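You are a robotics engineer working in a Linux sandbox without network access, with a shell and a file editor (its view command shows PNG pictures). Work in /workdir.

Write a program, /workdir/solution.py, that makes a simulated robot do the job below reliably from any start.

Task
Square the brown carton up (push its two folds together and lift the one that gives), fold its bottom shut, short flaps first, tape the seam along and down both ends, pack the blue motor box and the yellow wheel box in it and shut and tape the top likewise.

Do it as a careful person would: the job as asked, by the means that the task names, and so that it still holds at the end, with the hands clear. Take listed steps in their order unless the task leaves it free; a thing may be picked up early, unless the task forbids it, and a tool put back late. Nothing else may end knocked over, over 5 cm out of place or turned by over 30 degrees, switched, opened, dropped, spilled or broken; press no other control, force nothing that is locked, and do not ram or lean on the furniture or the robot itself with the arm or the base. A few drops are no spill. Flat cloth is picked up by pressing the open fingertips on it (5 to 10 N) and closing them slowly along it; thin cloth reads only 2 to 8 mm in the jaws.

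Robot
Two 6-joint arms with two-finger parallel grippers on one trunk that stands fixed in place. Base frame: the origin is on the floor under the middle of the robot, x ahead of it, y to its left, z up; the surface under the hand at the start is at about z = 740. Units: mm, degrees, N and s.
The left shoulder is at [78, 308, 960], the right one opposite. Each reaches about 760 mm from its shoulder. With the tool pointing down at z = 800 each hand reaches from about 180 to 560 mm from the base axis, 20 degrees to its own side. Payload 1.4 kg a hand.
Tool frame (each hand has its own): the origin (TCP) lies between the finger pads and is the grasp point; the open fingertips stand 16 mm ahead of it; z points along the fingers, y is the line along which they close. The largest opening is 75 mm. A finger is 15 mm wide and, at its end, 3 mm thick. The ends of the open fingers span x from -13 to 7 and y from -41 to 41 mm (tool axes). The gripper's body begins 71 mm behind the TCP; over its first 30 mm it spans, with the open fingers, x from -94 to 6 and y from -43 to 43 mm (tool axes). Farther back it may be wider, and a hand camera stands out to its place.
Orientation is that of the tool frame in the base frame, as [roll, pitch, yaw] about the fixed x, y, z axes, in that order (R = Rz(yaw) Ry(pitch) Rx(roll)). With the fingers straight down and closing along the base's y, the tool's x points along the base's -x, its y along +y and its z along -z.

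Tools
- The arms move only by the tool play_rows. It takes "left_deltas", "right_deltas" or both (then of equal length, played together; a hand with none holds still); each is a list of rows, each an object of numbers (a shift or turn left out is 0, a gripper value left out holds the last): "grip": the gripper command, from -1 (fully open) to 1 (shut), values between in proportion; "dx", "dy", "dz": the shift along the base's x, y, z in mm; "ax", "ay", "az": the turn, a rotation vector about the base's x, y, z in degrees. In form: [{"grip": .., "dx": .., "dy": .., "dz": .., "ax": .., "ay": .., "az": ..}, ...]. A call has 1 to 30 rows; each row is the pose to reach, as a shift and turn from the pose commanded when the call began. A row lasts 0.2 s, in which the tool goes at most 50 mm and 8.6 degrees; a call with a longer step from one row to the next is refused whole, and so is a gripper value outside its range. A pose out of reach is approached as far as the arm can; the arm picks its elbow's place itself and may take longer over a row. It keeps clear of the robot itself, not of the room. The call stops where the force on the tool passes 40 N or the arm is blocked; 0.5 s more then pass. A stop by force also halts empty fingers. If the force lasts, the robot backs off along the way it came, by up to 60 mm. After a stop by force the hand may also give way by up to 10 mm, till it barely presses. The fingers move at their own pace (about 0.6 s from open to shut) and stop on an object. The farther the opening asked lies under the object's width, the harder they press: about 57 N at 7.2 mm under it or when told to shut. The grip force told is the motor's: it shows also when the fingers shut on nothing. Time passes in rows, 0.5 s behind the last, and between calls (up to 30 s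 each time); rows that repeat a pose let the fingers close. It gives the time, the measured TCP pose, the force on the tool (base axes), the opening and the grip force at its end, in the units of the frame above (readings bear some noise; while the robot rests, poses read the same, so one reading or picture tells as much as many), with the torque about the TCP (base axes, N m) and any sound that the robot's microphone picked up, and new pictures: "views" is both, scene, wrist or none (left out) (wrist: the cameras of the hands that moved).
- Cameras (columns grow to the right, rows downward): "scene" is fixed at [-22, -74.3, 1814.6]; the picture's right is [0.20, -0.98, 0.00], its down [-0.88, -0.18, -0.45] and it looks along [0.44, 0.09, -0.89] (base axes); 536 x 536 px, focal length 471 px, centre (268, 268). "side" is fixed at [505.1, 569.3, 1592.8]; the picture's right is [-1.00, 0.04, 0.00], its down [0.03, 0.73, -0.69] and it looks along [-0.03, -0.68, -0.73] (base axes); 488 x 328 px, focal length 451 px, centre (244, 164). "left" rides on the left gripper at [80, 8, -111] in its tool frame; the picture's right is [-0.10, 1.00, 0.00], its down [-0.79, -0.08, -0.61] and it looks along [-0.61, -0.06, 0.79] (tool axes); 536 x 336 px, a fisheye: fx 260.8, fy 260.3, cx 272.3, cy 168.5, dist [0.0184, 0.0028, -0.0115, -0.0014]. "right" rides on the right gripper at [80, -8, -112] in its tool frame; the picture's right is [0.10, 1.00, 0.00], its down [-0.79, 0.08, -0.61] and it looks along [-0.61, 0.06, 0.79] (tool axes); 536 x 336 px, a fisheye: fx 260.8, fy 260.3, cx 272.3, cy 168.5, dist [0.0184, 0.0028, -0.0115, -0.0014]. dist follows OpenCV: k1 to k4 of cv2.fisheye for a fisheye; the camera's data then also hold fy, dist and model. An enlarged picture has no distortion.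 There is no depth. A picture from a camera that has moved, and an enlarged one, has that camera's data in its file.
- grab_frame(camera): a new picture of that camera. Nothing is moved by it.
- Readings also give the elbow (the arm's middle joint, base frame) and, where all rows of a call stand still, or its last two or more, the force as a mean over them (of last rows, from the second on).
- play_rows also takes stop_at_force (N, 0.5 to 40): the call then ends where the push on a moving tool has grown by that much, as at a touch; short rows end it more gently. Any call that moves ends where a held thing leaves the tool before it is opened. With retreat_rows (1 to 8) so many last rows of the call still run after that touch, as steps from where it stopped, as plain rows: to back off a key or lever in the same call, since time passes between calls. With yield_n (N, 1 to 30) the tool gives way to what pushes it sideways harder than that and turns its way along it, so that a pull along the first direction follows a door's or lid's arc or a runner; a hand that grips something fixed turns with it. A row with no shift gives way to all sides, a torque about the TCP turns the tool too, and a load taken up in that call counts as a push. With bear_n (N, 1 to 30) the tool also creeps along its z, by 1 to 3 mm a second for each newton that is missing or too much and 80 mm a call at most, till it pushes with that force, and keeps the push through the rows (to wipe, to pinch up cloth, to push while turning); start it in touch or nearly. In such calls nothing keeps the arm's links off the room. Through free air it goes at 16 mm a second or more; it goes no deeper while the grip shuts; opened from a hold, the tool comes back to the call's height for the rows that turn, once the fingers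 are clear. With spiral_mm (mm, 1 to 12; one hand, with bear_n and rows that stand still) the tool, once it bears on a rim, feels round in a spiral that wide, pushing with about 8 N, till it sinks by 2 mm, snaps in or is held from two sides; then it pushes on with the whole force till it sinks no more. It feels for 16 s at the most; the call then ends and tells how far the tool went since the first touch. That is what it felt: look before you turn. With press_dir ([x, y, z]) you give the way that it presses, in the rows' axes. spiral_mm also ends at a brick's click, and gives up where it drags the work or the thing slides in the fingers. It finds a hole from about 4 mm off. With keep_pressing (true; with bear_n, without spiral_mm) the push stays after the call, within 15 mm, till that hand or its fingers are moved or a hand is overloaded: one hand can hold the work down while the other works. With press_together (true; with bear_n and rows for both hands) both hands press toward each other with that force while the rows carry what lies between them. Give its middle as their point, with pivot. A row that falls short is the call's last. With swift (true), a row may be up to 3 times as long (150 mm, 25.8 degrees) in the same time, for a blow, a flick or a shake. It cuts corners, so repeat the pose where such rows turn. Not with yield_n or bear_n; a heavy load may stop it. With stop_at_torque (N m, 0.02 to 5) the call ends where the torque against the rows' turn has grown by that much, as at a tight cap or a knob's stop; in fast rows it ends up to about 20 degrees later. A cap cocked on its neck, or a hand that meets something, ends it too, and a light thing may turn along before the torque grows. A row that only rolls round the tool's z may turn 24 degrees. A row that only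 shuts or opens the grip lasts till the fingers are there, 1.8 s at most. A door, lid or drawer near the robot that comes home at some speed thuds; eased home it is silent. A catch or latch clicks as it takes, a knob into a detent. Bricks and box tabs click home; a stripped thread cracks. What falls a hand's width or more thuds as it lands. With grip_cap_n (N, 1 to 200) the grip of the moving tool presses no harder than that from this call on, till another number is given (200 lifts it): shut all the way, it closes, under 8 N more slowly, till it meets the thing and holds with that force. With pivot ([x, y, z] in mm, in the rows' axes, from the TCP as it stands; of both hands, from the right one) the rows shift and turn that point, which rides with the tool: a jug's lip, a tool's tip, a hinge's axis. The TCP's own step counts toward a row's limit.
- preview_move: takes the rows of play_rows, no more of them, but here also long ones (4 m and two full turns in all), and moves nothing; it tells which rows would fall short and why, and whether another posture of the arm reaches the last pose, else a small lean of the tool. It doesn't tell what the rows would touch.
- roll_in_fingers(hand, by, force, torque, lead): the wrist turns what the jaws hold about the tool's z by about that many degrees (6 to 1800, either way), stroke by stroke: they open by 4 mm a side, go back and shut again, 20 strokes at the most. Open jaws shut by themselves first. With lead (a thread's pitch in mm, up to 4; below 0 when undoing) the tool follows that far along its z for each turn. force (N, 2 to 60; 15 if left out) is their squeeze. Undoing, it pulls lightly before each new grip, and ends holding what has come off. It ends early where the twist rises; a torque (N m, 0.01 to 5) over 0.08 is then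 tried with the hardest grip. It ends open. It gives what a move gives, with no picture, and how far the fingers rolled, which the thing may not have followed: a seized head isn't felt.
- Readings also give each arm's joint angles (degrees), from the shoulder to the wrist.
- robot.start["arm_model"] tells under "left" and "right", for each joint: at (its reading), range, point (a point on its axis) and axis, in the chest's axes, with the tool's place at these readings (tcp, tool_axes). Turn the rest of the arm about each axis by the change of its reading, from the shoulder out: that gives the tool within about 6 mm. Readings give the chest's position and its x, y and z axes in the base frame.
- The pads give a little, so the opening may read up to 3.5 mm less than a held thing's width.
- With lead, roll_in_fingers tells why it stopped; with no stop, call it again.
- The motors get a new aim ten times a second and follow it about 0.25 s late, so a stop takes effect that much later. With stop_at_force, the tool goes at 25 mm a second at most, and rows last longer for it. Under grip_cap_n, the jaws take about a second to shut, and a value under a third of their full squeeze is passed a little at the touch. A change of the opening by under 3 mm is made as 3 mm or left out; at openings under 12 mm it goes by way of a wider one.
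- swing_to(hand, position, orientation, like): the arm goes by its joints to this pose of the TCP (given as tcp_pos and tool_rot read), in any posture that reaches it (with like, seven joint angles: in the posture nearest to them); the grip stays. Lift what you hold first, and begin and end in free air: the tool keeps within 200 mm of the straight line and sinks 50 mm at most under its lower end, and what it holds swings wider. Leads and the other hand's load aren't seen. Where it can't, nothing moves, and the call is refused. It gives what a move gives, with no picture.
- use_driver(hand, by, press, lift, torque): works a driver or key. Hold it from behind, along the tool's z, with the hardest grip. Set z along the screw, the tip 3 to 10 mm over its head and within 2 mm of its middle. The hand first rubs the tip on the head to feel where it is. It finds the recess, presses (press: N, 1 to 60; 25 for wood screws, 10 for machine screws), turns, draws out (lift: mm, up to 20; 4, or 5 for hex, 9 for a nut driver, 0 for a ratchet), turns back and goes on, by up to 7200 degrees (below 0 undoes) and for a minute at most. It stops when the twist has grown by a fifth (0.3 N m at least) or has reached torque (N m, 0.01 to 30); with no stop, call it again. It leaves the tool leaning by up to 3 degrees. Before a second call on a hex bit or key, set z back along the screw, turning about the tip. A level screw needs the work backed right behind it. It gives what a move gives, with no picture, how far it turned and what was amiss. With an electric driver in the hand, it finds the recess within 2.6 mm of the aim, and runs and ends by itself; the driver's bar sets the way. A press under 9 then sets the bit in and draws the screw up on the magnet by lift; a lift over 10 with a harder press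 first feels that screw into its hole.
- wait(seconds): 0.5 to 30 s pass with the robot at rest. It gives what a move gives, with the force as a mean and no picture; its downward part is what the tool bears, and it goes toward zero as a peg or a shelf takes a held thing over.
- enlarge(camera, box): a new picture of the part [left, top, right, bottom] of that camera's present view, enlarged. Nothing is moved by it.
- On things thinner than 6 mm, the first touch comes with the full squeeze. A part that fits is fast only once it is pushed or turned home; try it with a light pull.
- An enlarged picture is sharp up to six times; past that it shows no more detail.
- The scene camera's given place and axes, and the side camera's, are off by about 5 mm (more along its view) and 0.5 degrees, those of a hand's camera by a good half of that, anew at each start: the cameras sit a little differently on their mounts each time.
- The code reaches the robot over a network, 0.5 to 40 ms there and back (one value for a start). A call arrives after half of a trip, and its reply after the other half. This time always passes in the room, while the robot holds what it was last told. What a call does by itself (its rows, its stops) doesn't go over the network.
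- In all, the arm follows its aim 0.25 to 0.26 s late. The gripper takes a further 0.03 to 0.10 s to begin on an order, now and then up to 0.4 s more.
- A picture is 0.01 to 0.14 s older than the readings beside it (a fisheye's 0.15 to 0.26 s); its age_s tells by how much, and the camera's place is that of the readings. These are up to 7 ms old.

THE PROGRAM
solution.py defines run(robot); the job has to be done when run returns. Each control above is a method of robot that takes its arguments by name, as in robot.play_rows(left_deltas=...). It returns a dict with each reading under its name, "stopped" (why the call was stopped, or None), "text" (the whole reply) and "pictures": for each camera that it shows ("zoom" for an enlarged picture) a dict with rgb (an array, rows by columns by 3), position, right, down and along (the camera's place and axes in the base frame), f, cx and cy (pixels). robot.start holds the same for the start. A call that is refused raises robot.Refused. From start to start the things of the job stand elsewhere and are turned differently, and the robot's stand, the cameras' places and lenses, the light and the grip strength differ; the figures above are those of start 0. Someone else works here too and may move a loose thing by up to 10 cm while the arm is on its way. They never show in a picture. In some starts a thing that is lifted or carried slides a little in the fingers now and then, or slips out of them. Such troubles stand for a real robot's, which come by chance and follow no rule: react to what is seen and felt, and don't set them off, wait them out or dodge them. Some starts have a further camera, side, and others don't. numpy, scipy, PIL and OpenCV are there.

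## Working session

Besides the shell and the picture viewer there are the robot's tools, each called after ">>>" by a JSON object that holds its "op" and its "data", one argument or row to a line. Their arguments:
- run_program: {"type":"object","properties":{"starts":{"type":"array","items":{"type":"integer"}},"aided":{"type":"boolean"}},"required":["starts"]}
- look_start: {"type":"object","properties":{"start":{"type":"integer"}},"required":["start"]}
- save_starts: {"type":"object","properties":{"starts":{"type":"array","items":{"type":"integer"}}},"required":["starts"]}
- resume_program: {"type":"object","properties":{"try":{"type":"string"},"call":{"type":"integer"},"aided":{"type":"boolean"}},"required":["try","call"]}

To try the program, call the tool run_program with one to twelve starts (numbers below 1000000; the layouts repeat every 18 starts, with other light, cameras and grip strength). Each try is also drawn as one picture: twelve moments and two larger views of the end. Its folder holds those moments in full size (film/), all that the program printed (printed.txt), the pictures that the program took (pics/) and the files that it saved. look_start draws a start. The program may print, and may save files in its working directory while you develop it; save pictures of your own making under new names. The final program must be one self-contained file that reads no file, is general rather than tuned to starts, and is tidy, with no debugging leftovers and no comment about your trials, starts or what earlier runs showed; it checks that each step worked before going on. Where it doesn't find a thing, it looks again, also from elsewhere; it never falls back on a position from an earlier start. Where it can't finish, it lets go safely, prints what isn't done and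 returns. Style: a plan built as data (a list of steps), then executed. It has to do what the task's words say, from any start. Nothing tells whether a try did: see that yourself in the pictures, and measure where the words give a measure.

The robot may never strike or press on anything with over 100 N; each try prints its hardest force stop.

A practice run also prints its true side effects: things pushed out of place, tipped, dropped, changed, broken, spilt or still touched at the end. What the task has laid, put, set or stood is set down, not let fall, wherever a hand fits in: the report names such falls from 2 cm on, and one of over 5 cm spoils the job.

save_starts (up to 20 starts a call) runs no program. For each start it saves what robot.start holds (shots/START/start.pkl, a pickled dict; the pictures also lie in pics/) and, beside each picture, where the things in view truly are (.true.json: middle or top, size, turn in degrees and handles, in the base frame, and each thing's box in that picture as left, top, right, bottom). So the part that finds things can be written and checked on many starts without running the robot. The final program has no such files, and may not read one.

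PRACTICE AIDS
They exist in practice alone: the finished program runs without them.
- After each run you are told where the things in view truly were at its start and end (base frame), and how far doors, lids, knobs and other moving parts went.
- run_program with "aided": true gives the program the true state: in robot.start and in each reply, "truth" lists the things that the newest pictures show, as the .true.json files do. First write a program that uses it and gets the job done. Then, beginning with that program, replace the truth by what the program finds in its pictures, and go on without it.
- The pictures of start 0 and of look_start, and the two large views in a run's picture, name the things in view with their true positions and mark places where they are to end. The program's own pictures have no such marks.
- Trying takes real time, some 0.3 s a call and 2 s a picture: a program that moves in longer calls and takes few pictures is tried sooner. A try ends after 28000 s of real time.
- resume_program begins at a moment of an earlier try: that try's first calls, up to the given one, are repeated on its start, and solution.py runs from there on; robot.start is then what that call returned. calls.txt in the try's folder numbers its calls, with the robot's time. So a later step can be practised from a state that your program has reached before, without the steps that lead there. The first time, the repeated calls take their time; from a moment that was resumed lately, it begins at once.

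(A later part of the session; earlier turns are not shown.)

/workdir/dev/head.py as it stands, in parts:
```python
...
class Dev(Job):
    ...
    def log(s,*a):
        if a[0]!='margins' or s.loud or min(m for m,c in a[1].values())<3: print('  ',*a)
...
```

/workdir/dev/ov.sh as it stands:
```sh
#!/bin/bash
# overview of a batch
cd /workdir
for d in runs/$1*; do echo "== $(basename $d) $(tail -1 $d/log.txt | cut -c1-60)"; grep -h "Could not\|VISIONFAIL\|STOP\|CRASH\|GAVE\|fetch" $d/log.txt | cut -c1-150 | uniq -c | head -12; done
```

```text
truly, at the start (base frame, mm): brown carton middle [285.0, -114.0, 742.0], turned -130.0 degrees; blue motor box middle [506.0, 4.0, 764.0], turned -145.0 degrees; brown carton inside top [251.0, -86.0, 828.0], turned -130.0 degrees; yellow wheel box middle [434.0, 81.0, 760.0], turned -8.0 degrees; leaflet middle [498.0, -383.0, 873.0], turned -135.0 degrees; brown carton front top flap middle [357.0, -175.0, 742.0], turned to 0.0 degrees (shut 90.0, open 0.0); brown carton left bottom flap middle [239.0, -30.0, 749.0], turned to 0.0 degrees (shut 90.0, open 0.0); brown carton back top flap middle [247.0, -305.0, 752.0], turned to 0.0 degrees (shut 90.0, open 0.0); brown carton left top flap middle [376.0, -145.0, 749.0], turned to 0.0 degrees (shut 90.0, open 0.0); brown carton left wall middle [307.0, -88.0, 749.0], turned to 2.0 degrees (shut 90.0, open 0.0); brown carton front bottom flap middle [213.0, -54.0, 742.0], turned to 0.0 degrees (shut 90.0, open 0.0); brown carton back wall middle [176.0, -245.0, 752.0], turned to 178.0 degrees (shut 90.0, open 0.0); brown carton back bottom flap middle [104.0, -184.0, 752.0], turned to 0.0 degrees (shut 90.0, open 0.0)
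truly, at the end (base frame, mm): brown carton middle [547.0, 52.0, 792.0], turned -31.0 degrees; blue motor box middle [526.0, 29.0, 770.0], turned -32.0 degrees; brown carton inside top [503.0, -23.0, 748.0], turned -31.0 degrees; yellow wheel box middle [489.0, -26.0, 766.0], turned 148.0 degrees; leaflet middle [498.0, -383.0, 873.0], turned -135.0 degrees; brown carton left wall middle [397.0, 39.0, 792.0], turned to 90.5 degrees (shut 90.0, open 0.0); brown carton left top flap middle [434.0, 17.0, 839.0], turned to 89.9 degrees (shut 90.0, open 0.0); brown carton back wall middle [457.0, -97.0, 792.0], turned to 89.5 degrees (shut 90.0, open 0.0); brown carton back top flap middle [479.0, -60.0, 843.0], turned to 90.2 degrees (shut 90.0, open 0.0); brown carton front top flap middle [525.0, 14.0, 843.0], turned to 90.0 degrees (shut 90.0, open 0.0); brown carton left bottom flap middle [434.0, 17.0, 745.0], turned to 89.7 degrees (shut 90.0, open 0.0)
truly, parts that move: brown carton front top flap turns from 90 (shut) to 0 (open) degrees: 0 at the start, -0.3 to 90.3 on the way, 90 at the end; brown carton left bottom flap turns from 90 (shut) to 0 (open) degrees: 0 at the start, 0 to 149.9 on the way, 89.7 at the end; brown carton back top flap turns from 90 (shut) to 0 (open) degrees: 0 at the start, 0 to 90.3 on the way, 90.2 at the end; brown carton left top flap turns from 90 (shut) to 0 (open) degrees: 0 at the start, 0 to 109.2 on the way, 89.9 at the end; brown carton left wall turns from 90 (shut) to 0 (open) degrees: 2 at the start, 2 to 135 on the way, 90.5 at the end; brown carton front bottom flap turns from 90 (shut) to 0 (open) degrees: 0 at the start, 0 to 90.4 on the way, 90 at the end; brown carton back wall turns from 90 (shut) to 0 (open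) degrees: 178 at the start, 45 to 178 on the way, 89.5 at the end; brown carton back bottom flap turns from 90 (shut) to 0 (open) degrees: 0 at the start, 0 to 90.3 on the way, 90 at the end
GAVE UP in 16

start 50: the program ran to its end; ended at 1008 s after 559 calls; force stops 5, the hardest at 53 N; side effects: none; picture: runs/072_start50/film.png
truly, at the start (base frame, mm): brown carton middle [293.0, -173.0, 742.0], turned -135.0 degrees; blue motor box middle [461.0, -76.0, 764.0], turned 36.0 degrees; brown carton inside top [262.0, -142.0, 828.0], turned -135.0 degrees; yellow wheel box middle [556.0, 36.0, 760.0], turned 117.0 degrees; leaflet middle [445.0, -445.0, 873.0], turned -135.0 degrees; brown carton back top flap middle [240.0, -360.0, 752.0], turned to 0.0 degrees (shut 90.0, open 0.0); brown carton front top flap middle [360.0, -240.0, 742.0], turned to 0.0 degrees (shut 90.0, open 0.0); brown carton left top flap middle [382.0, -212.0, 749.0], turned to 0.0 degrees (shut 90.0, open 0.0); brown carton back wall middle [173.0, -293.0, 752.0], turned to 178.0 degrees (shut 90.0, open 0.0); brown carton left wall middle [318.0, -148.0, 749.0], turned to 2.0 degrees (shut 90.0, open 0.0); brown carton back bottom flap middle [107.0, -227.0, 752.0], turned to 0.0 degrees (shut 90.0, open 0.0); brown carton front bottom flap middle [227.0, -107.0, 742.0], turned to 0.0 degrees (shut 90.0, open 0.0); brown carton left bottom flap middle [255.0, -85.0, 749.0], turned to 0.0 degrees (shut 90.0, open 0.0); red tape gun middle [6.0, -495.0, 769.0], turned -35.0 degrees
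truly, at the end (base frame, mm): brown carton middle [417.0, -129.0, 876.0], turned -40.0 degrees; blue motor box middle [40.0, -719.0, 764.0], turned -94.0 degrees; brown carton inside top [473.0, -62.0, 921.0], turned -40.0 degrees; yellow wheel box middle [-109.0, -643.0, 760.0], turned 63.0 degrees; leaflet middle [443.0, -448.0, 873.0], turned -135.0 degrees; brown carton front bottom flap middle [439.0, -102.0, 953.0], turned to 53.3 degrees (shut 90.0, open 0.0); brown carton left wall middle [380.0, 17.0, 876.0], turned to 90.2 degrees (shut 90.0, open 0.0); brown carton left bottom flap middle [413.0, -11.0, 921.0], turned to 92.3 degrees (shut 90.0, open 0.0); brown carton front top flap middle [417.0, -128.0, 783.0], turned to 1.5 degrees (shut 90.0, open 0.0); brown carton right bottom flap middle [532.0, -113.0, 921.0], turned to 93.0 degrees (shut 90.0, open 0.0); red tape gun middle [0.0, -473.0, 769.0], turned -35.0 degrees; brown carton left top flap middle [380.0, 17.0, 787.0], turned to -0.0 degrees (shut 90.0, open 0.0); brown carton right wall middle [566.0, -141.0, 876.0], turned to 90.2 degrees (shut 90.0, open 0.0); brown carton back bottom flap middle [506.0, -22.0, 953.0], turned to 53.2 degrees (shut 90.0, open 0.0); brown carton back wall middle [529.0, 4.0, 876.0], turned to 89.8 degrees (shut 90.0, open 0.0); brown carton right top flap middle [565.0, -141.0, 787.0], turned to -0.0 degrees (shut 90.0, open 0.0)
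truly, parts that move: brown carton back top flap turns from 90 (shut) to 0 (open) degrees: 0 at the start, 0 to 0.8 on the way, 0.8 at the end; brown carton front top flap turns from 90 (shut) to 0 (open) degrees: 0 at the start, 0 to 2.5 on the way, 1.5 at the end; brown carton left top flap turns from 90 (shut) to 0 (open) degrees: 0 at the start, 0 to 0 on the way, -0 at the end; brown carton back wall turns from 90 (shut) to 0 (open) degrees: 178 at the start, 45 to 178 on the way, 89.8 at the end; brown carton left wall turns from 90 (shut) to 0 (open) degrees: 2 at the start, 2 to 135 on the way, 90.2 at the end; brown carton back bottom flap turns from 90 (shut) to 0 (open) degrees: 0 at the start, -0.5 to 90.4 on the way, 53.2 at the end; brown carton front bottom flap turns from 90 (shut) to 0 (open) degrees: 0 at the start, -0.6 to 90.4 on the way, 53.3 at the end; brown carton left bottom flap turns from 90 (shut) to 0 (open) degrees: 0 at the start, 0 to 152.1 on the way, 92.3 at the end
GAVE UP in 9

start 53: the program ran to its end; ended at 1248 s after 582 calls; force stops 0; side effects: none; picture: runs/072_start53/film.png
truly, at the start (base frame, mm): brown carton middle [355.0, 100.0, 742.0], turned -92.0 degrees; blue motor box middle [532.0, 264.0, 764.0], turned -93.0 degrees; brown carton inside top [311.0, 102.0, 828.0], turned -92.0 degrees; yellow wheel box middle [556.0, 453.0, 760.0], turned -66.0 degrees; brown carton back bottom flap middle [254.0, -66.0, 752.0], turned to 0.0 degrees (shut 90.0, open 0.0); brown carton back wall middle [348.0, -70.0, 752.0], turned to 178.0 degrees (shut 90.0, open 0.0); brown carton front bottom flap middle [262.0, 104.0, 742.0], turned to 0.0 degrees (shut 90.0, open 0.0); brown carton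 right bottom flap middle [257.0, -101.0, 745.0], turned to -0.0 degrees (shut 90.0, open 0.0); brown carton left bottom flap middle [267.0, 139.0, 749.0], turned to 0.0 degrees (shut 90.0, open 0.0); brown carton right wall middle [347.0, -105.0, 745.0], turned to 2.0 degrees (shut 90.0, open 0.0); brown carton left wall middle [357.0, 135.0, 749.0], turned to 2.0 degrees (shut 90.0, open 0.0); brown carton back top flap middle [442.0, -74.0, 752.0], turned to 0.0 degrees (shut 90.0, open 0.0); brown carton front top flap middle [449.0, 96.0, 742.0], turned to 0.0 degrees (shut 90.0, open 0.0); brown carton right top flap middle [437.0, -108.0, 745.0], turned to -0.0 degrees (shut 90.0, open 0.0); brown carton left top flap middle [447.0, 131.0, 749.0], turned to 0.0 degrees (shut 90.0, open 0.0)
truly, at the end (base frame, mm): brown carton middle [514.0, 11.0, 792.0], turned -43.0 degrees; blue motor box middle [480.0, -2.0, 770.0], turned -38.0 degrees; brown carton inside top [454.0, -52.0, 748.0], turned -43.0 degrees; yellow wheel box middle [437.0, -50.0, 766.0], turned -44.0 degrees; brown carton left wall middle [365.0, 32.0, 792.0], turned to 89.9 degrees (shut 90.0, open 0.0); brown carton left top flap middle [397.0, 2.0, 839.0], turned to 90.0 degrees (shut 90.0, open 0.0); brown carton back top flap middle [424.0, -84.0, 843.0], turned to 90.2 degrees (shut 90.0, open 0.0); brown carton front top flap middle [484.0, -20.0, 843.0], turned to 90.3 degrees (shut 90.0, open 0.0); brown carton back wall middle [395.0, -115.0, 792.0], turned to 90.1 degrees (shut 90.0, open 0.0); brown carton left bottom flap middle [397.0, 2.0, 745.0], turned to 89.7 degrees (shut 90.0, open 0.0); red tape gun middle [543.0, -340.0, 769.0], turned -1.0 degrees; brown carton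 right top flap middle [512.0, -106.0, 838.0], turned to 91.9 degrees (shut 90.0, open 0.0)
truly, parts that move: brown carton back bottom flap turns from 90 (shut) to 0 (open) degrees: 0 at the start, 0 to 90.4 on the way, 90 at the end; brown carton back wall turns from 90 (shut) to 0 (open) degrees: 178 at the start, 45 to 178 on the way, 90.1 at the end; brown carton front bottom flap turns from 90 (shut) to 0 (open) degrees: 0 at the start, 0 to 90.4 on the way, 90 at the end; brown carton right bottom flap turns from 90 (shut) to 0 (open) degrees: -0 at the start, -0.2 to 150.5 on the way, 89.8 at the end; brown carton left bottom flap turns from 90 (shut) to 0 (open) degrees: 0 at the start, 0 to 154.7 on the way, 89.7 at the end; brown carton right wall turns from 90 (shut) to 0 (open) degrees: 2 at the start, 2 to 135.1 on the way, 89.9 at the end; brown carton left wall turns from 90 (shut) to 0 (open) degrees: 2 at the start, 2 to 135.1 on the way, 89.9 at the end; brown carton back top flap turns from 90 (shut) to 0 (open) degrees: 0 at the start, -1.3 to 90.3 on the way, 90.2 at the end
[582] end t=1248

start 55: the program ran to its end; ended at 1311 s after 635 calls; force stops 0; side effects: none; picture: runs/072_start55/film.png
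truly, at the start (base frame, mm): brown carton middle [507.0, -263.0, 742.0], turned -132.0 degrees; blue motor box middle [625.0, -92.0, 764.0], turned -8.0 degrees; brown carton inside top [474.0, -233.0, 828.0], turned -132.0 degrees; yellow wheel box middle [694.0, 45.0, 760.0], turned 60.0 degrees; brown carton back bottom flap middle [324.0, -326.0, 752.0], turned to 0.0 degrees (shut 90.0, open 0.0); brown carton right bottom flap middle [303.0, -355.0, 745.0], turned to -0.0 degrees (shut 90.0, open 0.0); brown carton back wall middle [393.0, -389.0, 752.0], turned to 178.0 degrees (shut 90.0, open 0.0); brown carton front bottom flap middle [438.0, -200.0, 742.0], turned to 0.0 degrees (shut 90.0, open 0.0); brown carton left bottom flap middle [464.0, -177.0, 749.0], turned to 0.0 degrees (shut 90.0, open 0.0); brown carton back top flap middle [463.0, -452.0, 752.0], turned to 0.0 degrees (shut 90.0, open 0.0); brown carton left wall middle [531.0, -237.0, 749.0], turned to 2.0 degrees (shut 90.0, open 0.0); brown carton front top flap middle [577.0, -326.0, 742.0], turned to 0.0 degrees (shut 90.0, open 0.0); brown carton left top flap middle [597.0, -297.0, 749.0], turned to 0.0 degrees (shut 90.0, open 0.0); red tape gun middle [302.0, -644.0, 769.0], turned -45.0 degrees
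truly, at the end (base frame, mm): brown carton middle [562.0, -79.0, 792.0], turned -43.0 degrees; blue motor box middle [535.0, -97.0, 770.0], turned 132.0 degrees; brown carton inside top [504.0, -143.0, 748.0], turned -43.0 degrees; yellow wheel box middle [485.0, -140.0, 766.0], turned 137.0 degrees; red tape gun middle [292.0, -641.0, 769.0], turned -44.0 degrees; brown carton back wall middle [445.0, -207.0, 792.0], turned to 90.0 degrees (shut 90.0, open 0.0); brown carton back top flap middle [474.0, -175.0, 843.0], turned to 90.2 degrees (shut 90.0, open 0.0); brown carton right top flap middle [561.0, -196.0, 839.0], turned to 90.1 degrees (shut 90.0, open 0.0); brown carton left top flap middle [446.0, -90.0, 839.0], turned to 89.9 degrees (shut 90.0, open 0.0); brown carton left wall middle [414.0, -60.0, 792.0], turned to 90.0 degrees (shut 90.0, open 0.0); brown carton back bottom flap middle [474.0, -175.0, 742.0], turned to 90.0 degrees (shut 90.0, open 0.0)
truly, parts that move: brown carton back bottom flap turns from 90 (shut) to 0 (open) degrees: 0 at the start, -1.6 to 90.3 on the way, 90 at the end; brown carton right bottom flap turns from 90 (shut) to 0 (open) degrees: -0 at the start, -0 to 146.5 on the way, 89.8 at the end; brown carton back wall turns from 90 (shut) to 0 (open) degrees: 178 at the start, 45 to 178 on the way, 90 at the end; brown carton front bottom flap turns from 90 (shut) to 0 (open) degrees: 0 at the start, -0.3 to 90.3 on the way, 90 at the end; brown carton left bottom flap turns from 90 (shut) to 0 (open) degrees: 0 at the start, 0 to 151.1 on the way, 89.7 at the end; brown carton back top flap turns from 90 (shut) to 0 (open) degrees: 0 at the start, -1.3 to 90.5 on the way, 90.2 at the end; brown carton left wall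 turns from 90 (shut) to 0 (open) degrees: 2 at the start, 2 to 135.1 on the way, 90 at the end; brown carton front top flap turns from 90 (shut) to 0 (open) degrees: 0 at the start, 0 to 90.3 on the way, 90.2 at the end
[635] end t=1311

start 60: the program ran to its end; ended at 1205 s after 578 calls; force stops 0; side effects: none; picture: runs/072_start60/film.png
truly, at the start (base frame, mm): brown carton middle [506.0, -244.0, 742.0], turned -135.0 degrees; blue motor box middle [684.0, -140.0, 764.0], turned -2.0 degrees; brown carton inside top [474.0, -212.0, 828.0], turned -135.0 degrees; yellow wheel box middle [595.0, -11.0, 760.0], turned -154.0 degrees; brown carton back bottom flap middle [319.0, -298.0, 752.0], turned to 0.0 degrees (shut 90.0, open 0.0); brown carton right bottom flap middle [297.0, -325.0, 745.0], turned to -0.0 degrees (shut 90.0, open 0.0); brown carton back wall middle [385.0, -364.0, 752.0], turned to 178.0 degrees (shut 90.0, open 0.0); brown carton front bottom flap middle [439.0, -178.0, 742.0], turned to 0.0 degrees (shut 90.0, open 0.0); brown carton back top flap middle [452.0, -430.0, 752.0], turned to 0.0 degrees (shut 90.0, open 0.0); brown carton left bottom flap middle [467.0, -156.0, 749.0], turned to 0.0 degrees (shut 90.0, open 0.0); brown carton left wall middle [530.0, -219.0, 749.0], turned to 2.0 degrees (shut 90.0, open 0.0); brown carton front top flap middle [572.0, -310.0, 742.0], turned to 0.0 degrees (shut 90.0, open 0.0); brown carton left top flap middle [594.0, -283.0, 749.0], turned to 0.0 degrees (shut 90.0, open 0.0); red tape gun middle [218.0, -566.0, 769.0], turned -35.0 degrees; leaflet middle [657.0, -515.0, 873.0], turned -135.0 degrees
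truly, at the end (base frame, mm): brown carton middle [561.0, -77.0, 792.0], turned -41.0 degrees; blue motor box middle [527.0, -96.0, 770.0], turned 137.0 degrees; brown carton inside top [503.0, -142.0, 748.0], turned -41.0 degrees; yellow wheel box middle [480.0, -144.0, 766.0], turned -43.0 degrees; red tape gun middle [218.0, -565.0, 769.0], turned -35.0 degrees; brown carton left wall middle [411.0, -61.0, 792.0], turned to 90.4 degrees (shut 90.0, open 0.0); brown carton back top flap middle [473.0, -174.0, 843.0], turned to 90.2 degrees (shut 90.0, open 0.0); brown carton back wall middle [445.0, -207.0, 792.0], turned to 89.6 degrees (shut 90.0, open 0.0); brown carton left top flap middle [444.0, -90.0, 839.0], turned to 90.0 degrees (shut 90.0, open 0.0)
truly, parts that move: brown carton back bottom flap turns from 90 (shut) to 0 (open) degrees: 0 at the start, -1.5 to 90.3 on the way, 90 at the end; brown carton right bottom flap turns from 90 (shut) to 0 (open) degrees: -0 at the start, -0 to 151.5 on the way, 89.8 at the end; brown carton back wall turns from 90 (shut) to 0 (open) degrees: 178 at the start, 45 to 178 on the way, 89.6 at the end; brown carton front bottom flap turns from 90 (shut) to 0 (open) degrees: 0 at the start, -1.5 to 90.3 on the way, 90 at the end; brown carton back top flap turns from 90 (shut) to 0 (open) degrees: 0 at the start, -1.1 to 90.6 on the way, 90.2 at the end; brown carton left bottom flap turns from 90 (shut) to 0 (open) degrees: 0 at the start, 0 to 141.8 on the way, 89.7 at the end; brown carton left wall turns from 90 (shut) to 0 (open) degrees: 2 at the start, 2 to 135.1 on the way, 90.4 at the end; brown carton front top flap turns from 90 (shut) to 0 (open) degrees: 0 at the start, -0.1 to 90.3 on the way, 90.3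 at the end
[578] end t=1205

start 62: the program ran to its end; ended at 1113 s after 537 calls; force stops 5, the hardest at 44 N; side effects: none; picture: runs/072_start62/film.png
truly, at the start (base frame, mm): brown carton middle [400.0, -209.0, 742.0], turned -135.0 degrees; blue motor box middle [642.0, -71.0, 764.0], turned -25.0 degrees; brown carton inside top [368.0, -177.0, 828.0], turned -135.0 degrees; yellow wheel box middle [535.0, -119.0, 760.0], turned -45.0 degrees; brown carton back wall middle [279.0, -329.0, 752.0], turned to 178.0 degrees (shut 90.0, open 0.0); brown carton back bottom flap middle [213.0, -262.0, 752.0], turned to 0.0 degrees (shut 90.0, open 0.0); brown carton right wall middle [254.0, -354.0, 745.0], turned to 2.0 degrees (shut 90.0, open 0.0); brown carton right bottom flap middle [191.0, -290.0, 745.0], turned to -0.0 degrees (shut 90.0, open 0.0); brown carton back top flap middle [346.0, -395.0, 752.0], turned to 0.0 degrees (shut 90.0, open 0.0); brown carton front bottom flap middle [333.0, -142.0, 742.0], turned to 0.0 degrees (shut 90.0, open 0.0); brown carton right top flap middle [318.0, -417.0, 745.0], turned to -0.0 degrees (shut 90.0, open 0.0); brown carton left wall middle [424.0, -184.0, 749.0], turned to 2.0 degrees (shut 90.0, open 0.0); brown carton left bottom flap middle [361.0, -120.0, 749.0], turned to 0.0 degrees (shut 90.0, open 0.0); brown carton front top flap middle [466.0, -275.0, 742.0], turned to 0.0 degrees (shut 90.0, open 0.0); brown carton left top flap middle [488.0, -247.0, 749.0], turned to 0.0 degrees (shut 90.0, open 0.0); leaflet middle [551.0, -480.0, 873.0], turned -135.0 degrees
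truly, at the end (base frame, mm): brown carton middle [516.0, -80.0, 915.0], turned -101.0 degrees; blue motor box middle [284.0, -703.0, 764.0], turned -69.0 degrees; brown carton inside top [560.0, -88.0, 829.0], turned -101.0 degrees; yellow wheel box middle [47.0, -717.0, 760.0], turned 88.0 degrees; brown carton right top flap middle [405.0, -181.0, 829.0], turned to -0.1 degrees (shut 90.0, open 0.0); brown carton left top flap middle [451.0, 58.0, 829.0], turned to 0.0 degrees (shut 90.0, open 0.0); brown carton right wall middle [494.0, -198.0, 828.0], turned to 91.1 degrees (shut 90.0, open 0.0); leaflet middle [551.0, -480.0, 873.0], turned -135.0 degrees; brown carton front top flap middle [424.0, -62.0, 914.0], turned to 1.6 degrees (shut 90.0, open 0.0); red tape gun middle [68.0, -575.0, 769.0], turned -17.0 degrees; brown carton right bottom flap middle [547.0, -164.0, 829.0], turned to 91.0 degrees (shut 90.0, open 0.0); brown carton left wall middle [540.0, 41.0, 829.0], turned to 91.1 degrees (shut 90.0, open 0.0); brown carton front bottom flap middle [566.0, -90.0, 872.0], turned to 90.2 degrees (shut 90.0, open 0.0)
truly, parts that move: brown carton back wall turns from 90 (shut) to 0 (open) degrees: 178 at the start, 45 to 178 on the way, 89 at the end; brown carton back bottom flap turns from 90 (shut) to 0 (open) degrees: 0 at the start, 0 to 90.3 on the way, 90 at the end; brown carton right wall turns from 90 (shut) to 0 (open) degrees: 2 at the start, 2 to 135.1 on the way, 91.1 at the end; brown carton right bottom flap turns from 90 (shut) to 0 (open) degrees: -0 at the start, -0 to 154.5 on the way, 91 at the end; brown carton back top flap turns from 90 (shut) to 0 (open) degrees: 0 at the start, 0 to 1.1 on the way, 0.9 at the end; brown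 carton front bottom flap turns from 90 (shut) to 0 (open) degrees: 0 at the start, 0 to 90.4 on the way, 90.2 at the end; brown carton right top flap turns from 90 (shut) to 0 (open) degrees: -0 at the start, -0.1 to -0 on the way, -0.1 at the end; brown carton left wall turns from 90 (shut) to 0 (open) degrees: 2 at the start, 2 to 135.1 on the way, 91.1 at the end
GAVE UP in 11

start 67: the program ran to its end; ended at 1500 s after 721 calls; force stops 0; side effects: none; picture: runs/072_start67/film.png
truly, at the start (base frame, mm): brown carton middle [351.0, 121.0, 742.0], turned -82.0 degrees; blue motor box middle [336.0, 425.0, 764.0], turned 148.0 degrees; brown carton inside top [307.0, 114.0, 828.0], turned -82.0 degrees; yellow wheel box middle [579.0, 337.0, 760.0], turned -21.0 degrees; brown carton back bottom flap middle [283.0, -61.0, 752.0], turned to 0.0 degrees (shut 90.0, open 0.0); brown carton front bottom flap middle [258.0, 107.0, 742.0], turned to 0.0 degrees (shut 90.0, open 0.0); brown carton back wall middle [375.0, -47.0, 752.0], turned to 178.0 degrees (shut 90.0, open 0.0); brown carton left bottom flap middle [257.0, 143.0, 749.0], turned to 0.0 degrees (shut 90.0, open 0.0); brown carton right bottom flap middle [292.0, -95.0, 745.0], turned to -0.0 degrees (shut 90.0, open 0.0); brown carton left wall middle [346.0, 156.0, 749.0], turned to 2.0 degrees (shut 90.0, open 0.0); brown carton right wall middle [381.0, -82.0, 745.0], turned to 2.0 degrees (shut 90.0, open 0.0); brown carton back top flap middle [468.0, -33.0, 752.0], turned to 0.0 degrees (shut 90.0, open 0.0); brown carton front top flap middle [444.0, 135.0, 742.0], turned to 0.0 degrees (shut 90.0, open 0.0); brown carton left top flap middle [435.0,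 169.0, 749.0], turned to 0.0 degrees (shut 90.0, open 0.0); brown carton right top flap middle [470.0, -69.0, 745.0], turned to -0.0 degrees (shut 90.0, open 0.0); leaflet middle [697.0, 55.0, 873.0], turned -90.0 degrees
truly, at the end (base frame, mm): brown carton middle [486.0, 8.0, 792.0], turned -43.0 degrees; blue motor box middle [448.0, -5.0, 770.0], turned 144.0 degrees; brown carton inside top [427.0, -56.0, 748.0], turned -43.0 degrees; yellow wheel box middle [404.0, -54.0, 766.0], turned -43.0 degrees; brown carton left wall middle [340.0, 26.0, 792.0], turned to 88.2 degrees (shut 90.0, open 0.0); brown carton left top flap middle [372.0, -3.0, 839.0], turned to 89.9 degrees (shut 90.0, open 0.0); red tape gun middle [480.0, -364.0, 769.0], turned 35.0 degrees; brown carton back top flap middle [401.0, -91.0, 843.0], turned to 90.1 degrees (shut 90.0, open 0.0); brown carton back wall middle [371.0, -123.0, 792.0], turned to 91.8 degrees (shut 90.0, open 0.0); brown carton front top flap middle [457.0, -24.0, 843.0], turned to 90.2 degrees (shut 90.0, open 0.0); brown carton left bottom flap middle [372.0, -3.0, 745.0], turned to 89.7 degrees (shut 90.0, open 0.0); brown carton right top flap middle [485.0, -112.0, 839.0], turned to 90.0 degrees (shut 90.0, open 0.0)
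truly, parts that move: brown carton back bottom flap turns from 90 (shut) to 0 (open) degrees: 0 at the start, -1.5 to 90.4 on the way, 90 at the end; brown carton front bottom flap turns from 90 (shut) to 0 (open) degrees: 0 at the start, -1.5 to 90.4 on the way, 90 at the end; brown carton back wall turns from 90 (shut) to 0 (open) degrees: 178 at the start, 45 to 178 on the way, 91.8 at the end; brown carton left bottom flap turns from 90 (shut) to 0 (open) degrees: 0 at the start, 0 to 151.6 on the way, 89.7 at the end; brown carton right bottom flap turns from 90 (shut) to 0 (open) degrees: -0 at the start, -0 to 154.8 on the way, 89.8 at the end; brown carton left wall turns from 90 (shut) to 0 (open) degrees: 2 at the start, 2 to 135 on the way, 88.2 at the end; brown carton right wall turns from 90 (shut) to 0 (open) degrees: 2 at the start, 2 to 135 on the way, 88.2 at the end; brown carton back top flap turns from 90 (shut) to 0 (open) degrees: 0 at the start, -0.7 to 90.3 on the way, 90.1 at the end
[721] end t=1500

start 69: the program ran to its end; ended at 2500 s after 1332 calls; force stops 1, the hardest at 49 N; side effects: none; picture: runs/072_start69/film.png
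truly, at the start (base frame, mm): brown carton middle [470.0, -138.0, 742.0], turned -135.0 degrees; blue motor box middle [746.0, -37.0, 764.0], turned -169.0 degrees; brown carton inside top [439.0, -106.0, 828.0], turned -135.0 degrees; yellow wheel box middle [548.0, 137.0, 760.0], turned 106.0 degrees; brown carton back bottom flap middle [284.0, -192.0, 752.0], turned to 0.0 degrees (shut 90.0, open 0.0); brown carton right bottom flap middle [262.0, -219.0, 745.0], turned to -0.0 degrees (shut 90.0, open 0.0); brown carton back wall middle [350.0, -258.0, 752.0], turned to 178.0 degrees (shut 90.0, open 0.0); brown carton right wall middle [325.0, -283.0, 745.0], turned to 2.0 degrees (shut 90.0, open 0.0); brown carton front bottom flap middle [404.0, -71.0, 742.0], turned to 0.0 degrees (shut 90.0, open 0.0); brown carton left bottom flap middle [431.0, -49.0, 749.0], turned to 0.0 degrees (shut 90.0, open 0.0); brown carton back top flap middle [417.0, -324.0, 752.0], turned to 0.0 degrees (shut 90.0, open 0.0); brown carton right top flap middle [389.0, -346.0, 745.0], turned to -0.0 degrees (shut 90.0, open 0.0); brown carton left wall middle [495.0, -113.0, 749.0], turned to 2.0 degrees (shut 90.0, open 0.0); brown carton front top flap middle [537.0, -204.0, 742.0], turned to 0.0 degrees (shut 90.0, open 0.0); brown carton left top flap middle [559.0, -176.0, 749.0], turned to 0.0 degrees (shut 90.0, open 0.0); red tape gun middle [183.0, -460.0, 769.0], turned -35.0 degrees
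truly, at the end (base frame, mm): brown carton middle [430.0, -41.0, 876.0], turned -124.0 degrees; blue motor box middle [277.0, -704.0, 764.0], turned 141.0 degrees; brown carton inside top [501.0, -91.0, 921.0], turned -124.0 degrees; yellow wheel box middle [158.0, -698.0, 760.0], turned 105.0 degrees; brown carton right wall middle [432.0, -191.0, 876.0], turned to 89.9 degrees (shut 90.0, open 0.0); brown carton right bottom flap middle [457.0, -156.0, 916.0], turned to 99.4 degrees (shut 90.0, open 0.0); red tape gun middle [131.0, -564.0, 769.0], turned 1.0 degrees; brown carton front bottom flap middle [465.0, -66.0, 926.0], turned to 90.8 degrees (shut 90.0, open 0.0); brown carton right top flap middle [431.0, -192.0, 786.0], turned to -1.5 degrees (shut 90.0, open 0.0); brown carton left bottom flap middle [546.0, -25.0, 916.0], turned to 99.1 degrees (shut 90.0, open 0.0); brown carton left wall middle [570.0, 10.0, 876.0], turned to 89.9 degrees (shut 90.0, open 0.0); brown carton back bottom flap middle [538.0, -115.0, 929.0], turned to 87.3 degrees (shut 90.0, open 0.0); brown carton front top flap middle [431.0, -42.0, 783.0], turned to 2.0 degrees (shut 90.0, open 0.0)
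truly, parts that move: brown carton back bottom flap turns from 90 (shut) to 0 (open) degrees: 0 at the start, -1.5 to 90.3 on the way, 87.3 at the end; brown carton right bottom flap turns from 90 (shut) to 0 (open) degrees: -0 at the start, -0.1 to 153 on the way, 99.4 at the end; brown carton back wall turns from 90 (shut) to 0 (open) degrees: 178 at the start, 45 to 178 on the way, 90.1 at the end; brown carton right wall turns from 90 (shut) to 0 (open) degrees: 2 at the start, 2 to 135.1 on the way, 89.9 at the end; brown carton front bottom flap turns from 90 (shut) to 0 (open) degrees: 0 at the start, -1.5 to 90.8 on the way, 90.8 at the end; brown carton left bottom flap turns from 90 (shut) to 0 (open) degrees: 0 at the start, -1 to 147.3 on the way, 99.1 at the end; brown carton back top flap turns from 90 (shut) to 0 (open) degrees: 0 at the start, -0.5 to 18.1 on the way, 7.1 at the end; brown carton right top flap turns from 90 (shut) to 0 (open) degrees: -0 at the start, -4.6 to 2.7 on the way, -1.5 at the end
GAVE UP in 11

start 70: the program ran to its end; ended at 1392 s after 633 calls; force stops 0; side effects: none; picture: runs/072_start70/film.png
truly, at the start (base frame, mm): blue motor box middle [709.0, -88.0, 764.0], turned 30.0 degrees; brown carton inside top [445.0, -31.0, 828.0], turned -119.0 degrees; yellow wheel box middle [697.0, 83.0, 760.0], turned -89.0 degrees; brown carton back bottom flap middle [319.0, -155.0, 752.0], turned to 0.0 degrees (shut 90.0, open 0.0); brown carton back wall middle [401.0, -201.0, 752.0], turned to 178.0 degrees (shut 90.0, open 0.0); brown carton right bottom flap middle [305.0, -188.0, 745.0], turned to -0.0 degrees (shut 90.0, open 0.0); brown carton back top flap middle [483.0, -247.0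, 752.0], turned to 0.0 degrees (shut 90.0, open 0.0); brown carton left bottom flap middle [423.0, 21.0, 749.0], turned to 0.0 degrees (shut 90.0, open 0.0); brown carton front bottom flap middle [402.0, -7.0, 742.0], turned to 0.0 degrees (shut 90.0, open 0.0); brown carton left wall middle [501.0, -22.0, 749.0], turned to 2.0 degrees (shut 90.0, open 0.0); brown carton front top flap middle [566.0, -99.0, 742.0], turned to 0.0 degrees (shut 90.0, open 0.0); brown carton left top flap middle [580.0, -66.0, 749.0], turned to 0.0 degrees (shut 90.0, open 0.0); red tape gun middle [248.0, -452.0, 769.0], turned -18.0 degrees; leaflet middle [657.0, -445.0, 873.0], turned -135.0 degrees
truly, at the end (base frame, mm): brown carton middle [422.0, -163.0, 876.0], turned -45.0 degrees; blue motor box middle [214.0, -671.0, 764.0], turned -67.0 degrees; brown carton inside top [484.0, -102.0, 921.0], turned -45.0 degrees; yellow wheel box middle [17.0, -566.0, 760.0], turned -98.0 degrees; red tape gun middle [247.0, -533.0, 769.0], turned 22.0 degrees; brown carton front bottom flap middle [453.0, -133.0, 927.0], turned to 90.2 degrees (shut 90.0, open 0.0); brown carton left wall middle [398.0, -15.0, 876.0], turned to 90.4 degrees (shut 90.0, open 0.0); brown carton left bottom flap middle [428.0, -45.0, 923.0], turned to 90.0 degrees (shut 90.0, open 0.0); brown carton front top flap middle [423.0, -162.0, 783.0], turned to 1.6 degrees (shut 90.0, open 0.0); brown carton right bottom flap middle [539.0, -157.0, 923.0], turned to 90.0 degrees (shut 90.0, open 0.0); brown carton left top flap middle [398.0, -15.0, 787.0], turned to 0.0 degrees (shut 90.0, open 0.0); brown carton right wall middle [569.0, -188.0, 876.0], turned to 90.4 degrees (shut 90.0, open 0.0); brown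 carton back bottom flap middle [514.0, -70.0, 927.0], turned to 90.3 degrees (shut 90.0, open 0.0); brown carton right top flap middle [569.0, -188.0, 787.0], turned to -0.0 degrees (shut 90.0, open 0.0); brown carton back wall middle [545.0, -40.0, 876.0], turned to 89.6 degrees (shut 90.0, open 0.0); leaflet middle [657.0, -445.0, 873.0], turned -135.0 degrees
truly, parts that move: brown carton back bottom flap turns from 90 (shut) to 0 (open) degrees: 0 at the start, 0 to 90.3 on the way, 90.3 at the end; brown carton back wall turns from 90 (shut) to 0 (open) degrees: 178 at the start, 45 to 178 on the way, 89.6 at the end; brown carton right bottom flap turns from 90 (shut) to 0 (open) degrees: -0 at the start, -0 to 148.7 on the way, 90 at the end; brown carton back top flap turns from 90 (shut) to 0 (open) degrees: 0 at the start, -1.4 to 1.8 on the way, -0.7 at the end; brown carton left bottom flap turns from 90 (shut) to 0 (open) degrees: 0 at the start, 0 to 138.6 on the way, 90 at the end; brown carton front bottom flap turns from 90 (shut) to 0 (open) degrees: 0 at the start, -0.4 to 90.3 on the way, 90.2 at the end; brown carton left wall turns from 90 (shut) to 0 (open) degrees: 2 at the start, 2 to 135.1 on the way, 90.4 at the end; brown carton front top flap turns from 90 (shut) to 0 (open) degrees: 0 at the start, 0 to 3.3 on the way, 1.6 at the end
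GAVE UP in 9
```

```bash
cd /workdir; bash dev/ov.sh 072
```

```text
== 072_start39 [865] end t=1833
      1 Could not fold the long top flaps: the carton does not come to its place.
      1     if not s.perform(title,lambda s,*a:getattr(s,f.__name__)(*a),*a): shout('GAVE UP in',k); return
      1 Could not tape the top: the long flaps do not stay down.
      1     if not s.perform(title,lambda s,*a:getattr(s,f.__name__)(*a),*a): shout('GAVE UP in',k); return
      1 Could not tape the top: the long flaps do not stay down.
      1     if not s.perform(title,lambda s,*a:getattr(s,f.__name__)(*a),*a): shout('GAVE UP in',k); return
== 072_start40 GAVE UP in 15
      1 Could not tape the bottom: the tape does not lie all along the seam and down both ends.
      1     if not s.perform(title,lambda s,*a:getattr(s,f.__name__)(*a),*a): shout('GAVE UP in',k); return
      1 Could not tape the bottom: the tape does not lie all along the seam and down both ends.
      1     if not s.perform(title,lambda s,*a:getattr(s,f.__name__)(*a),*a): shout('GAVE UP in',k); return
      1    STOP None ['right hand out of reach, approached as far as the arm can: row 25 (row 25: the arm would meet the other arm; short by 4.0 mm and 1.0 de
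      1 Could not tape the top: a pose was out of reach.
      1    STOP None ['left hand out of reach, approached as far as the arm can: row 2 (row 2: the arm would meet the other arm; short by 14.0 mm and 4.0 degr
      1    STOP None ['left hand out of reach, approached as far as the arm can: row 17 (row 17: joint 4 at its end (1 is at the shoulder); short by 9.0 mm an
      1 Could not tape the top: the hands cannot reach there.
      1     if not s.perform(title,lambda s,*a:getattr(s,f.__name__)(*a),*a): shout('GAVE UP in',k); return
      1    STOP None ['right hand out of reach, approached as far as the arm can: row 5 (row 5: the arm would meet the other arm; short by 8.0 mm and 1.0 degr
      1 Could not tape the top: a pose was out of reach.
== 072_start41 [629] end t=1332
      1    fetch yellow wheel box right 75.0 [ 649. -152.] 41
      1    STOP stopped in row 1 (right hand): the force on the tool passed its limit at 40 N (the readings are from after the stop); the commanded pose is no
      1 Could not put the tape gun back: stopped in row 1 (right hand): the force on the tool passed its limit at 40 N (the readings are from after the stop);
      1    STOP stopped in row 13 (right hand): the force on the tool passed its limit at 52 N (the readings are from after the stop); the commanded pose is n
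      1 Could not put the tape gun back: stopped in row 13 (right hand): the force on the tool passed its limit at 52 N (the readings are from after the stop)
== 072_start47 GAVE UP in 16
      1 Could not bring the flat carton within reach: the flat carton does not slide.
      1     if not s.perform(title,lambda s,*a:getattr(s,f.__name__)(*a),*a): shout('GAVE UP in',k); return
      1 Could not bring the flat carton within reach: the flat carton does not slide.
      1     if not s.perform(title,lambda s,*a:getattr(s,f.__name__)(*a),*a): shout('GAVE UP in',k); return
      4 Could not tape the bottom: the tape gun is nowhere to be seen.
      1 Could not tape the top: the tape does not lie all along the seam and down both ends.
      1     if not s.perform(title,lambda s,*a:getattr(s,f.__name__)(*a),*a): shout('GAVE UP in',k); return
      1 Could not tape the top: the tape gun slipped out of the fingers.
      1    STOP stopped in row 1 (right hand): the held thing left the tool; the commanded pose is now the measured one ['stopped in row 1 (right hand): the h
      1 Could not tape the top: the tape does not lie all along the seam and down both ends.
      1     if not s.perform(title,lambda s,*a:getattr(s,f.__name__)(*a),*a): shout('GAVE UP in',k); return
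      1 Could not tape the top: the tape does not lie all along the seam and down both ends.
== 072_start50 GAVE UP in 9
      1 Could not bring the flat carton within reach: the flat carton does not slide.
      1     if not s.perform(title,lambda s,*a:getattr(s,f.__name__)(*a),*a): shout('GAVE UP in',k); return
      1 Could not square the carton up: the hands cannot reach there.
      1     if not s.perform(title,lambda s,*a:getattr(s,f.__name__)(*a),*a): shout('GAVE UP in',k); return
      1    STOP stopped in row 1 (right hand): the force on the tool passed its limit at 40 N (the readings are from after the stop); the commanded pose is no
      1 Could not tape the bottom: stopped in row 1 (right hand): the force on the tool passed its limit at 40 N (the readings are from after the stop); the c
      1    STOP stopped in row 13 (right hand): the force on the tool passed its limit at 51 N (the readings are from after the stop); the commanded pose is n
      1 Could not tape the bottom: stopped in row 13 (right hand): the force on the tool passed its limit at 51 N (the readings are from after the stop); the 
      1    STOP stopped in row 12 (right hand): the force on the tool passed its limit at 53 N (the readings are from after the stop); the commanded pose is n
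      1 Could not tape the bottom: stopped in row 12 (right hand): the force on the tool passed its limit at 53 N (the readings are from after the stop); the 
      1    STOP stopped in row 12 (right hand): the force on the tool passed its limit at 45 N (the readings are from after the stop); the commanded pose is n
      1 Could not tape the bottom: stopped in row 12 (right hand): the force on the tool passed its limit at 45 N (the readings are from after the stop); the 
== 072_start53 [582] end t=1248
== 072_start55 [635] end t=1311
      1 Could not clear the work place: the blue motor box is not between the fingers.
      1     if not s.perform(title,lambda s,*a:getattr(s,f.__name__)(*a),*a): shout('GAVE UP in',k); return
      1     _, grip, goal = self.take_box(name, plan, self.fetch)
      1 VISIONFAIL 255 inspect
      1 Could not fold the short bottom flaps: the hands cannot reach there.
      1     if not s.perform(title,lambda s,*a:getattr(s,f.__name__)(*a),*a): shout('GAVE UP in',k); return
      1 Could not fold the short bottom flaps: the hands cannot reach there.
      1     if not s.perform(title,lambda s,*a:getattr(s,f.__name__)(*a),*a): shout('GAVE UP in',k); return
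== 072_start60 [578] end t=1205
== 072_start62 GAVE UP in 11
      1 Could not clear the work place: the yellow wheel box is not between the fingers.
      1     if not s.perform(title,lambda s,*a:getattr(s,f.__name__)(*a),*a): shout('GAVE UP in',k); return
      1     _, grip, goal = self.take_box(name, plan, self.fetch)
      1 Could not tape the bottom: the tape does not lie all along the seam and down both ends.
      1     if not s.perform(title,lambda s,*a:getattr(s,f.__name__)(*a),*a): shout('GAVE UP in',k); return
      1 VISIONFAIL 420 inspect
      1    STOP stopped in row 11 (right hand): the force on the tool passed its limit at 41 N (the readings are from after the stop); the commanded pose is n
      1 Could not pack the blue motor box: stopped in row 11 (right hand): the force on the tool passed its limit at 41 N (the readings are from after the sto
      1 VISIONFAIL 445 inspect
      1    STOP stopped in row 11 (right hand): the force on the tool passed its limit at 44 N (the readings are from after the stop); the commanded pose is n
      1 Could not pack the blue motor box: stopped in row 11 (right hand): the force on the tool passed its limit at 44 N (the readings are from after the sto
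      1 VISIONFAIL 468 inspect
== 072_start67 [721] end t=1500
      1 Could not tape the bottom: the long flaps do not stay down.
      1     if not s.perform(title,lambda s,*a:getattr(s,f.__name__)(*a),*a): shout('GAVE UP in',k); return
== 072_start69 GAVE UP in 11
      1    STOP stopped in row 11 (right hand): the force on the tool passed its limit at 49 N (the readings are from after the stop); the commanded pose is n
      1 Could not pack the blue motor box: stopped in row 11 (right hand): the force on the tool passed its limit at 49 N (the readings are from after the sto
      1 Could not pack the blue motor box: the carton does not come to its place.
      1     if not s.perform(title,lambda s,*a:getattr(s,f.__name__)(*a),*a): shout('GAVE UP in',k); return
      1 Could not pack the blue motor box: the carton does not come to its place.
      1     if not s.perform(title,lambda s,*a:getattr(s,f.__name__)(*a),*a): shout('GAVE UP in',k); return
      1 Could not pack the blue motor box: the carton does not come to its place.
      1     if not s.perform(title,lambda s,*a:getattr(s,f.__name__)(*a),*a): shout('GAVE UP in',k); return
      1 Could not pack the blue motor box: the carton does not come to its place.
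      1     if not s.perform(title,lambda s,*a:getattr(s,f.__name__)(*a),*a): shout('GAVE UP in',k); return
      1 GAVE UP in 11
== 072_start70 GAVE UP in 9
      1    fetch yellow wheel box left 75.0 [652. 110.] 127
      1 Could not tape the bottom: the tape does not lie all along the seam and down both ends.
      1     if not s.perform(title,lambda s,*a:getattr(s,f.__name__)(*a),*a): shout('GAVE UP in',k); return
      1 Could not tape the bottom: the tape does not lie all along the seam and down both ends.
      1     if not s.perform(title,lambda s,*a:getattr(s,f.__name__)(*a),*a): shout('GAVE UP in',k); return
      1 Could not tape the bottom: the tape does not lie all along the seam and down both ends.
      1     if not s.perform(title,lambda s,*a:getattr(s,f.__name__)(*a),*a): shout('GAVE UP in',k); return
      1 Could not tape the bottom: the tape does not lie all along the seam and down both ends.
      1     if not s.perform(title,lambda s,*a:getattr(s,f.__name__)(*a),*a): shout('GAVE UP in',k); return
      1 Could not tape the bottom: the tape does not lie all along the seam and down both ends.
      1     if not s.perform(title,lambda s,*a:getattr(s,f.__name__)(*a),*a): shout('GAVE UP in',k); return
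      1 GAVE UP in 9
```

```bash
cd /workdir; sed -i 's/CRASH\\|GAVE\\|fetch"/CRASH\\|^GAVE\\|  fetch"/' dev/ov.sh; cat > dev/lg.sh <<'E'
#!/bin/bash
# lg.sh RUN FROM TO : log between step FROM and step TO, without tracebacks
cd /workdir
awk -v a=$2 -v b=$3 '/^\[[0-9]+\] [0-9]+ /{s=$2} s>=a&&s<=b' runs/$1*/log.txt | grep -v "^ *line\|^    [a-z_]\|^ *$\|^TROUBLE\|^[a-z ,(]*self\|^ *File" | sed 's/  */ /g; s/\. / /g; s/\.\]/]/g; s/\[ /[/g; s/ seen / s/; s/ share / h/; s/ B [-0-9\/]* T/ T/' | cut -c1-${4:-150}
E
for r in 70 62 40 39 67 47; do echo "== $r"; grep -h "   tape \|far wall\|near wall" runs/072_start$r/log.txt | sed 's/|l p.*|r//; s/  */ /g; s/\. / /g' | cut -c1-110 | head -15; done
```

```text
== 70
 [334] far wall p[ 614 -206 1049.] e[ 19 -19 -4.] F[ 1 -3 -5.] w22 
 [343] near wall p[301 97 996.] e[-8 14 -6.] F[-0 3 -5.] w22 {'rip': 13}
 tape 367 [23 11 0 0 0 0 0 35 65 63 38 35.]
 tape 382 [23 11 0 0 0 0 0 35 65 63 36 34.]
 [398] far wall p[ 613 -207 1050.] e[ 19 -18 -3.] F[ 3 -3 -3.] w22 {'rip': 1}
 [407] near wall p[301 96 997.] e[-7 14 -5.] F[-4 3 -2.] w22 {'rip': 14}
 tape 431 [23 11 0 0 0 0 0 35 62 64 42 39.]
 tape 446 [23 11 0 0 0 0 0 35 64 63 40 39.]
 [462] far wall p[ 612 -207 1050.] e[ 18 -18 -3.] F[ 6 -4 -3.] w22 
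 [471] near wall p[300 95 996.] e[-7 13 -6.] F[-4 4 -1.] w22 {'rip': 14}
 tape 495 [23 11 0 0 0 0 0 35 64 64 41 39.]
 tape 511 [24 11 0 0 0 0 0 35 63 62 41 39.]
 [527] far wall p[ 613 -207 1050.] e[ 19 -19 -3.] F[ 6 -5 -2.] w22 
 [536] near wall p[296 92 997.] e[-8 13 -5.] F[-1 5 0.] w22 {'rip': 14}
 tape 560 [22 11 0 0 0 0 0 35 62 62 37 34.]
== 62
 [321] far wall p[ 604 -153 1051.] e[ 19 -17 -2.] F[ 1 -4 -5.] w22 
 [330] near wall p[268 128 997.] e[-10 15 -5.] F[-4 3 -1.] w22 {'rip': 13}
 tape 354 [44 40 37 29 19 7 35 38 68 68 47 49.]
 tape 370 [45 41 36 30 19 7 35 37 69 67 51 50.]
== 40
 [319] far wall p[ 430 -362 1090.] e[ 18 -29 -2.] F[ 3 -7 -2.] w22 
 [328] near wall p[ 197 51 1015.] e[ -8 15 -21.] F[-1 4 -1.] w22 {'rip': 14}
 tape 355 [ 0 46 45 44 42 37 32 27 73 70 30 30.]
 tape 373 [ 0 47 45 44 42 38 31 27 75 73 28 30.]
 [389] far wall p[ 429 -362 1092.] e[ 18 -29 -0.] F[ 2 -4 -2.] w22 
 [398] near wall p[ 194 49 1015.] e[ -8 15 -21.] F[-3 7 -4.] w22 {'rip': 13}
 tape 425 [ 0 47 45 43 42 37 31 27 76 73 30 30.]
 tape 444 [33 47 46 44 42 37 32 27 74 72 30 32.]
 [742] far wall p[ 438 -338 1006.] e[ 14 -28 -1.] F[ 1 -3 -4.] w22 {'rip': 1}
 tape 778 [ 2 0 36 43 2 0 43 46 8 0 0 1.]
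 tape 813 [ 2 0 31 44 2 0 43 47 8 1 0 1.]
 [826] far wall p[ 443 -311 1007.] e[ 16 -28 0.] F[-1 -5 -4.] w22 {'rip': 1}
 tape 860 [46 43 41 42 41 43 45 46 10 1 44 34.]
 [874] far wall p[ 445 -308 1011.] e[ 18 -27 4.] F[ 0 -4 -3.] w22 {'rip': 2, 'snap': 1}
 tape 908 [47 43 42 41 41 43 45 46 8 1 47 37.]
== 39
 [347] far wall p[ 492 -294 1092.] e[ 21 -25 -1.] F[ 2 -4 -3.] w22 
 [356] near wall p[ 196 73 1017.] e[ -8 20 -15.] F[-2 4 -2.] w22 {'rip': 13}
 tape 382 [66 65 64 64 63 65 66 66 79 75 32 34.]
 [704] far wall p[ 512 -268 1008.] e[ 23 -25 0.] F[ 2 -3 -4.] w22 
 [713] near wall p[209 96 933.] e[ -8 21 -13.] F[-2 3 -1.] w22 
 [760] far wall p[ 511 -269 1007.] e[ 23 -25 -1.] F[-0 -4 -5.] w22 
 [769] near wall p[209 95 933.] e[ -8 20 -12.] F[-3 3 -2.] w22 
 [817] far wall p[ 512 -269 1008.] e[ 22 -25 0.] F[ 3 -4 -1.] w22 {'rip': 2, 'snap': 1}
 [826] near wall p[211 96 932.] e[ -8 21 -14.] F[ 0 -2 -3.] w22 {'rip': 17, 'snap': 3}
 tape 853 [65 66 64 63 62 64 65 64 39 38 28 27.]
== 67
 [300] far wall p[ 556 -185 1092.] e[ 26 -23 -2.] F[ 5 -4 -2.] w22 
 [309] near wall p[ 211 137 1018.] e[-8 19 -9.] F[-3 2 -1.] w22 {'rip': 2}
 [355] far wall p[ 566 -190 1093.] e[ 26 -21 -1.] F[ 8 -3 -1.] w22 
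 [364] near wall p[ 218 128 1018.] e[-8 21 -9.] F[-4 1 -3.] w22 {'rip': 14}
 tape 389 [50 49 48 47 46 43 38 31 71 68 23 25.]
 [673] far wall p[ 550 -174 1009.] e[ 25 -21 1.] F[ 6 -3 -2.] w22 {'rip': 1}
 [682] near wall p[208 151 934.] e[-9 21 -8.] F[-3 2 -3.] w22 {'rip': 15, 'snap': 2}
 tape 709 [60 49 48 49 52 57 60 59 51 49 28 23.]
== 47
 [1019] far wall p[ 610 -120 1049.] e[ 21 -16 -3.] F[ 4 -3 -2.] w22 
 [1028] near wall p[255 134 997.] e[-11 14 -5.] F[-7 3 -1.] w22 {'rip': 13}
 tape 1052 [52 53 54 56 57 60 61 62 68 66 27 28.]
 [1242] far wall p[ 615 -109 965.] e[ 21 -16 -2.] F[ 5 -4 -3.] w22 {'rip': 1}
 [1251] near wall p[261 150 912.] e[-11 15 -6.] F[-5 2 0.] w22 {'rip': 3, 'snap': 2}
 tape 1275 [61 35 9 2 3 1 3 2 0 0 4 1.]
 tape 1291 [60 38 8 2 1 3 4 1 1 0 2 0.]
 [1330] far wall p[ 630 -114 965.] e[ 21 -16 -2.] F[ 1 -5 -4.] w22 {'rip': 1}
 [1339] near wall p[265 129 912.] e[-13 14 -6.] F[-4 0 -1.] w22 {'rip': 16, 'snap': 2}
 tape 1365 [67 67 66 68 67 65 65 65 56 55 16 0.]
 tape 1380 [62 63 60 69 66 63 68 67 56 55 18 0.]
 [1396] far wall p[ 641 -113 965.] e[ 23 -16 -2.] F[ 6 -3 -2.] w22 {'rip': 1}
 [1405] near wall p[266 113 912.] e[-12 11 -8.] F[-6 3 1.] w22 {'rip': 15, 'snap': 2}
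 tape 1429 [64 63 64 66 70 69 66 65 56 55 18 0.]
 tape 1444 [67 67 66 67 66 69 66 62 55 55 23 19.]
```

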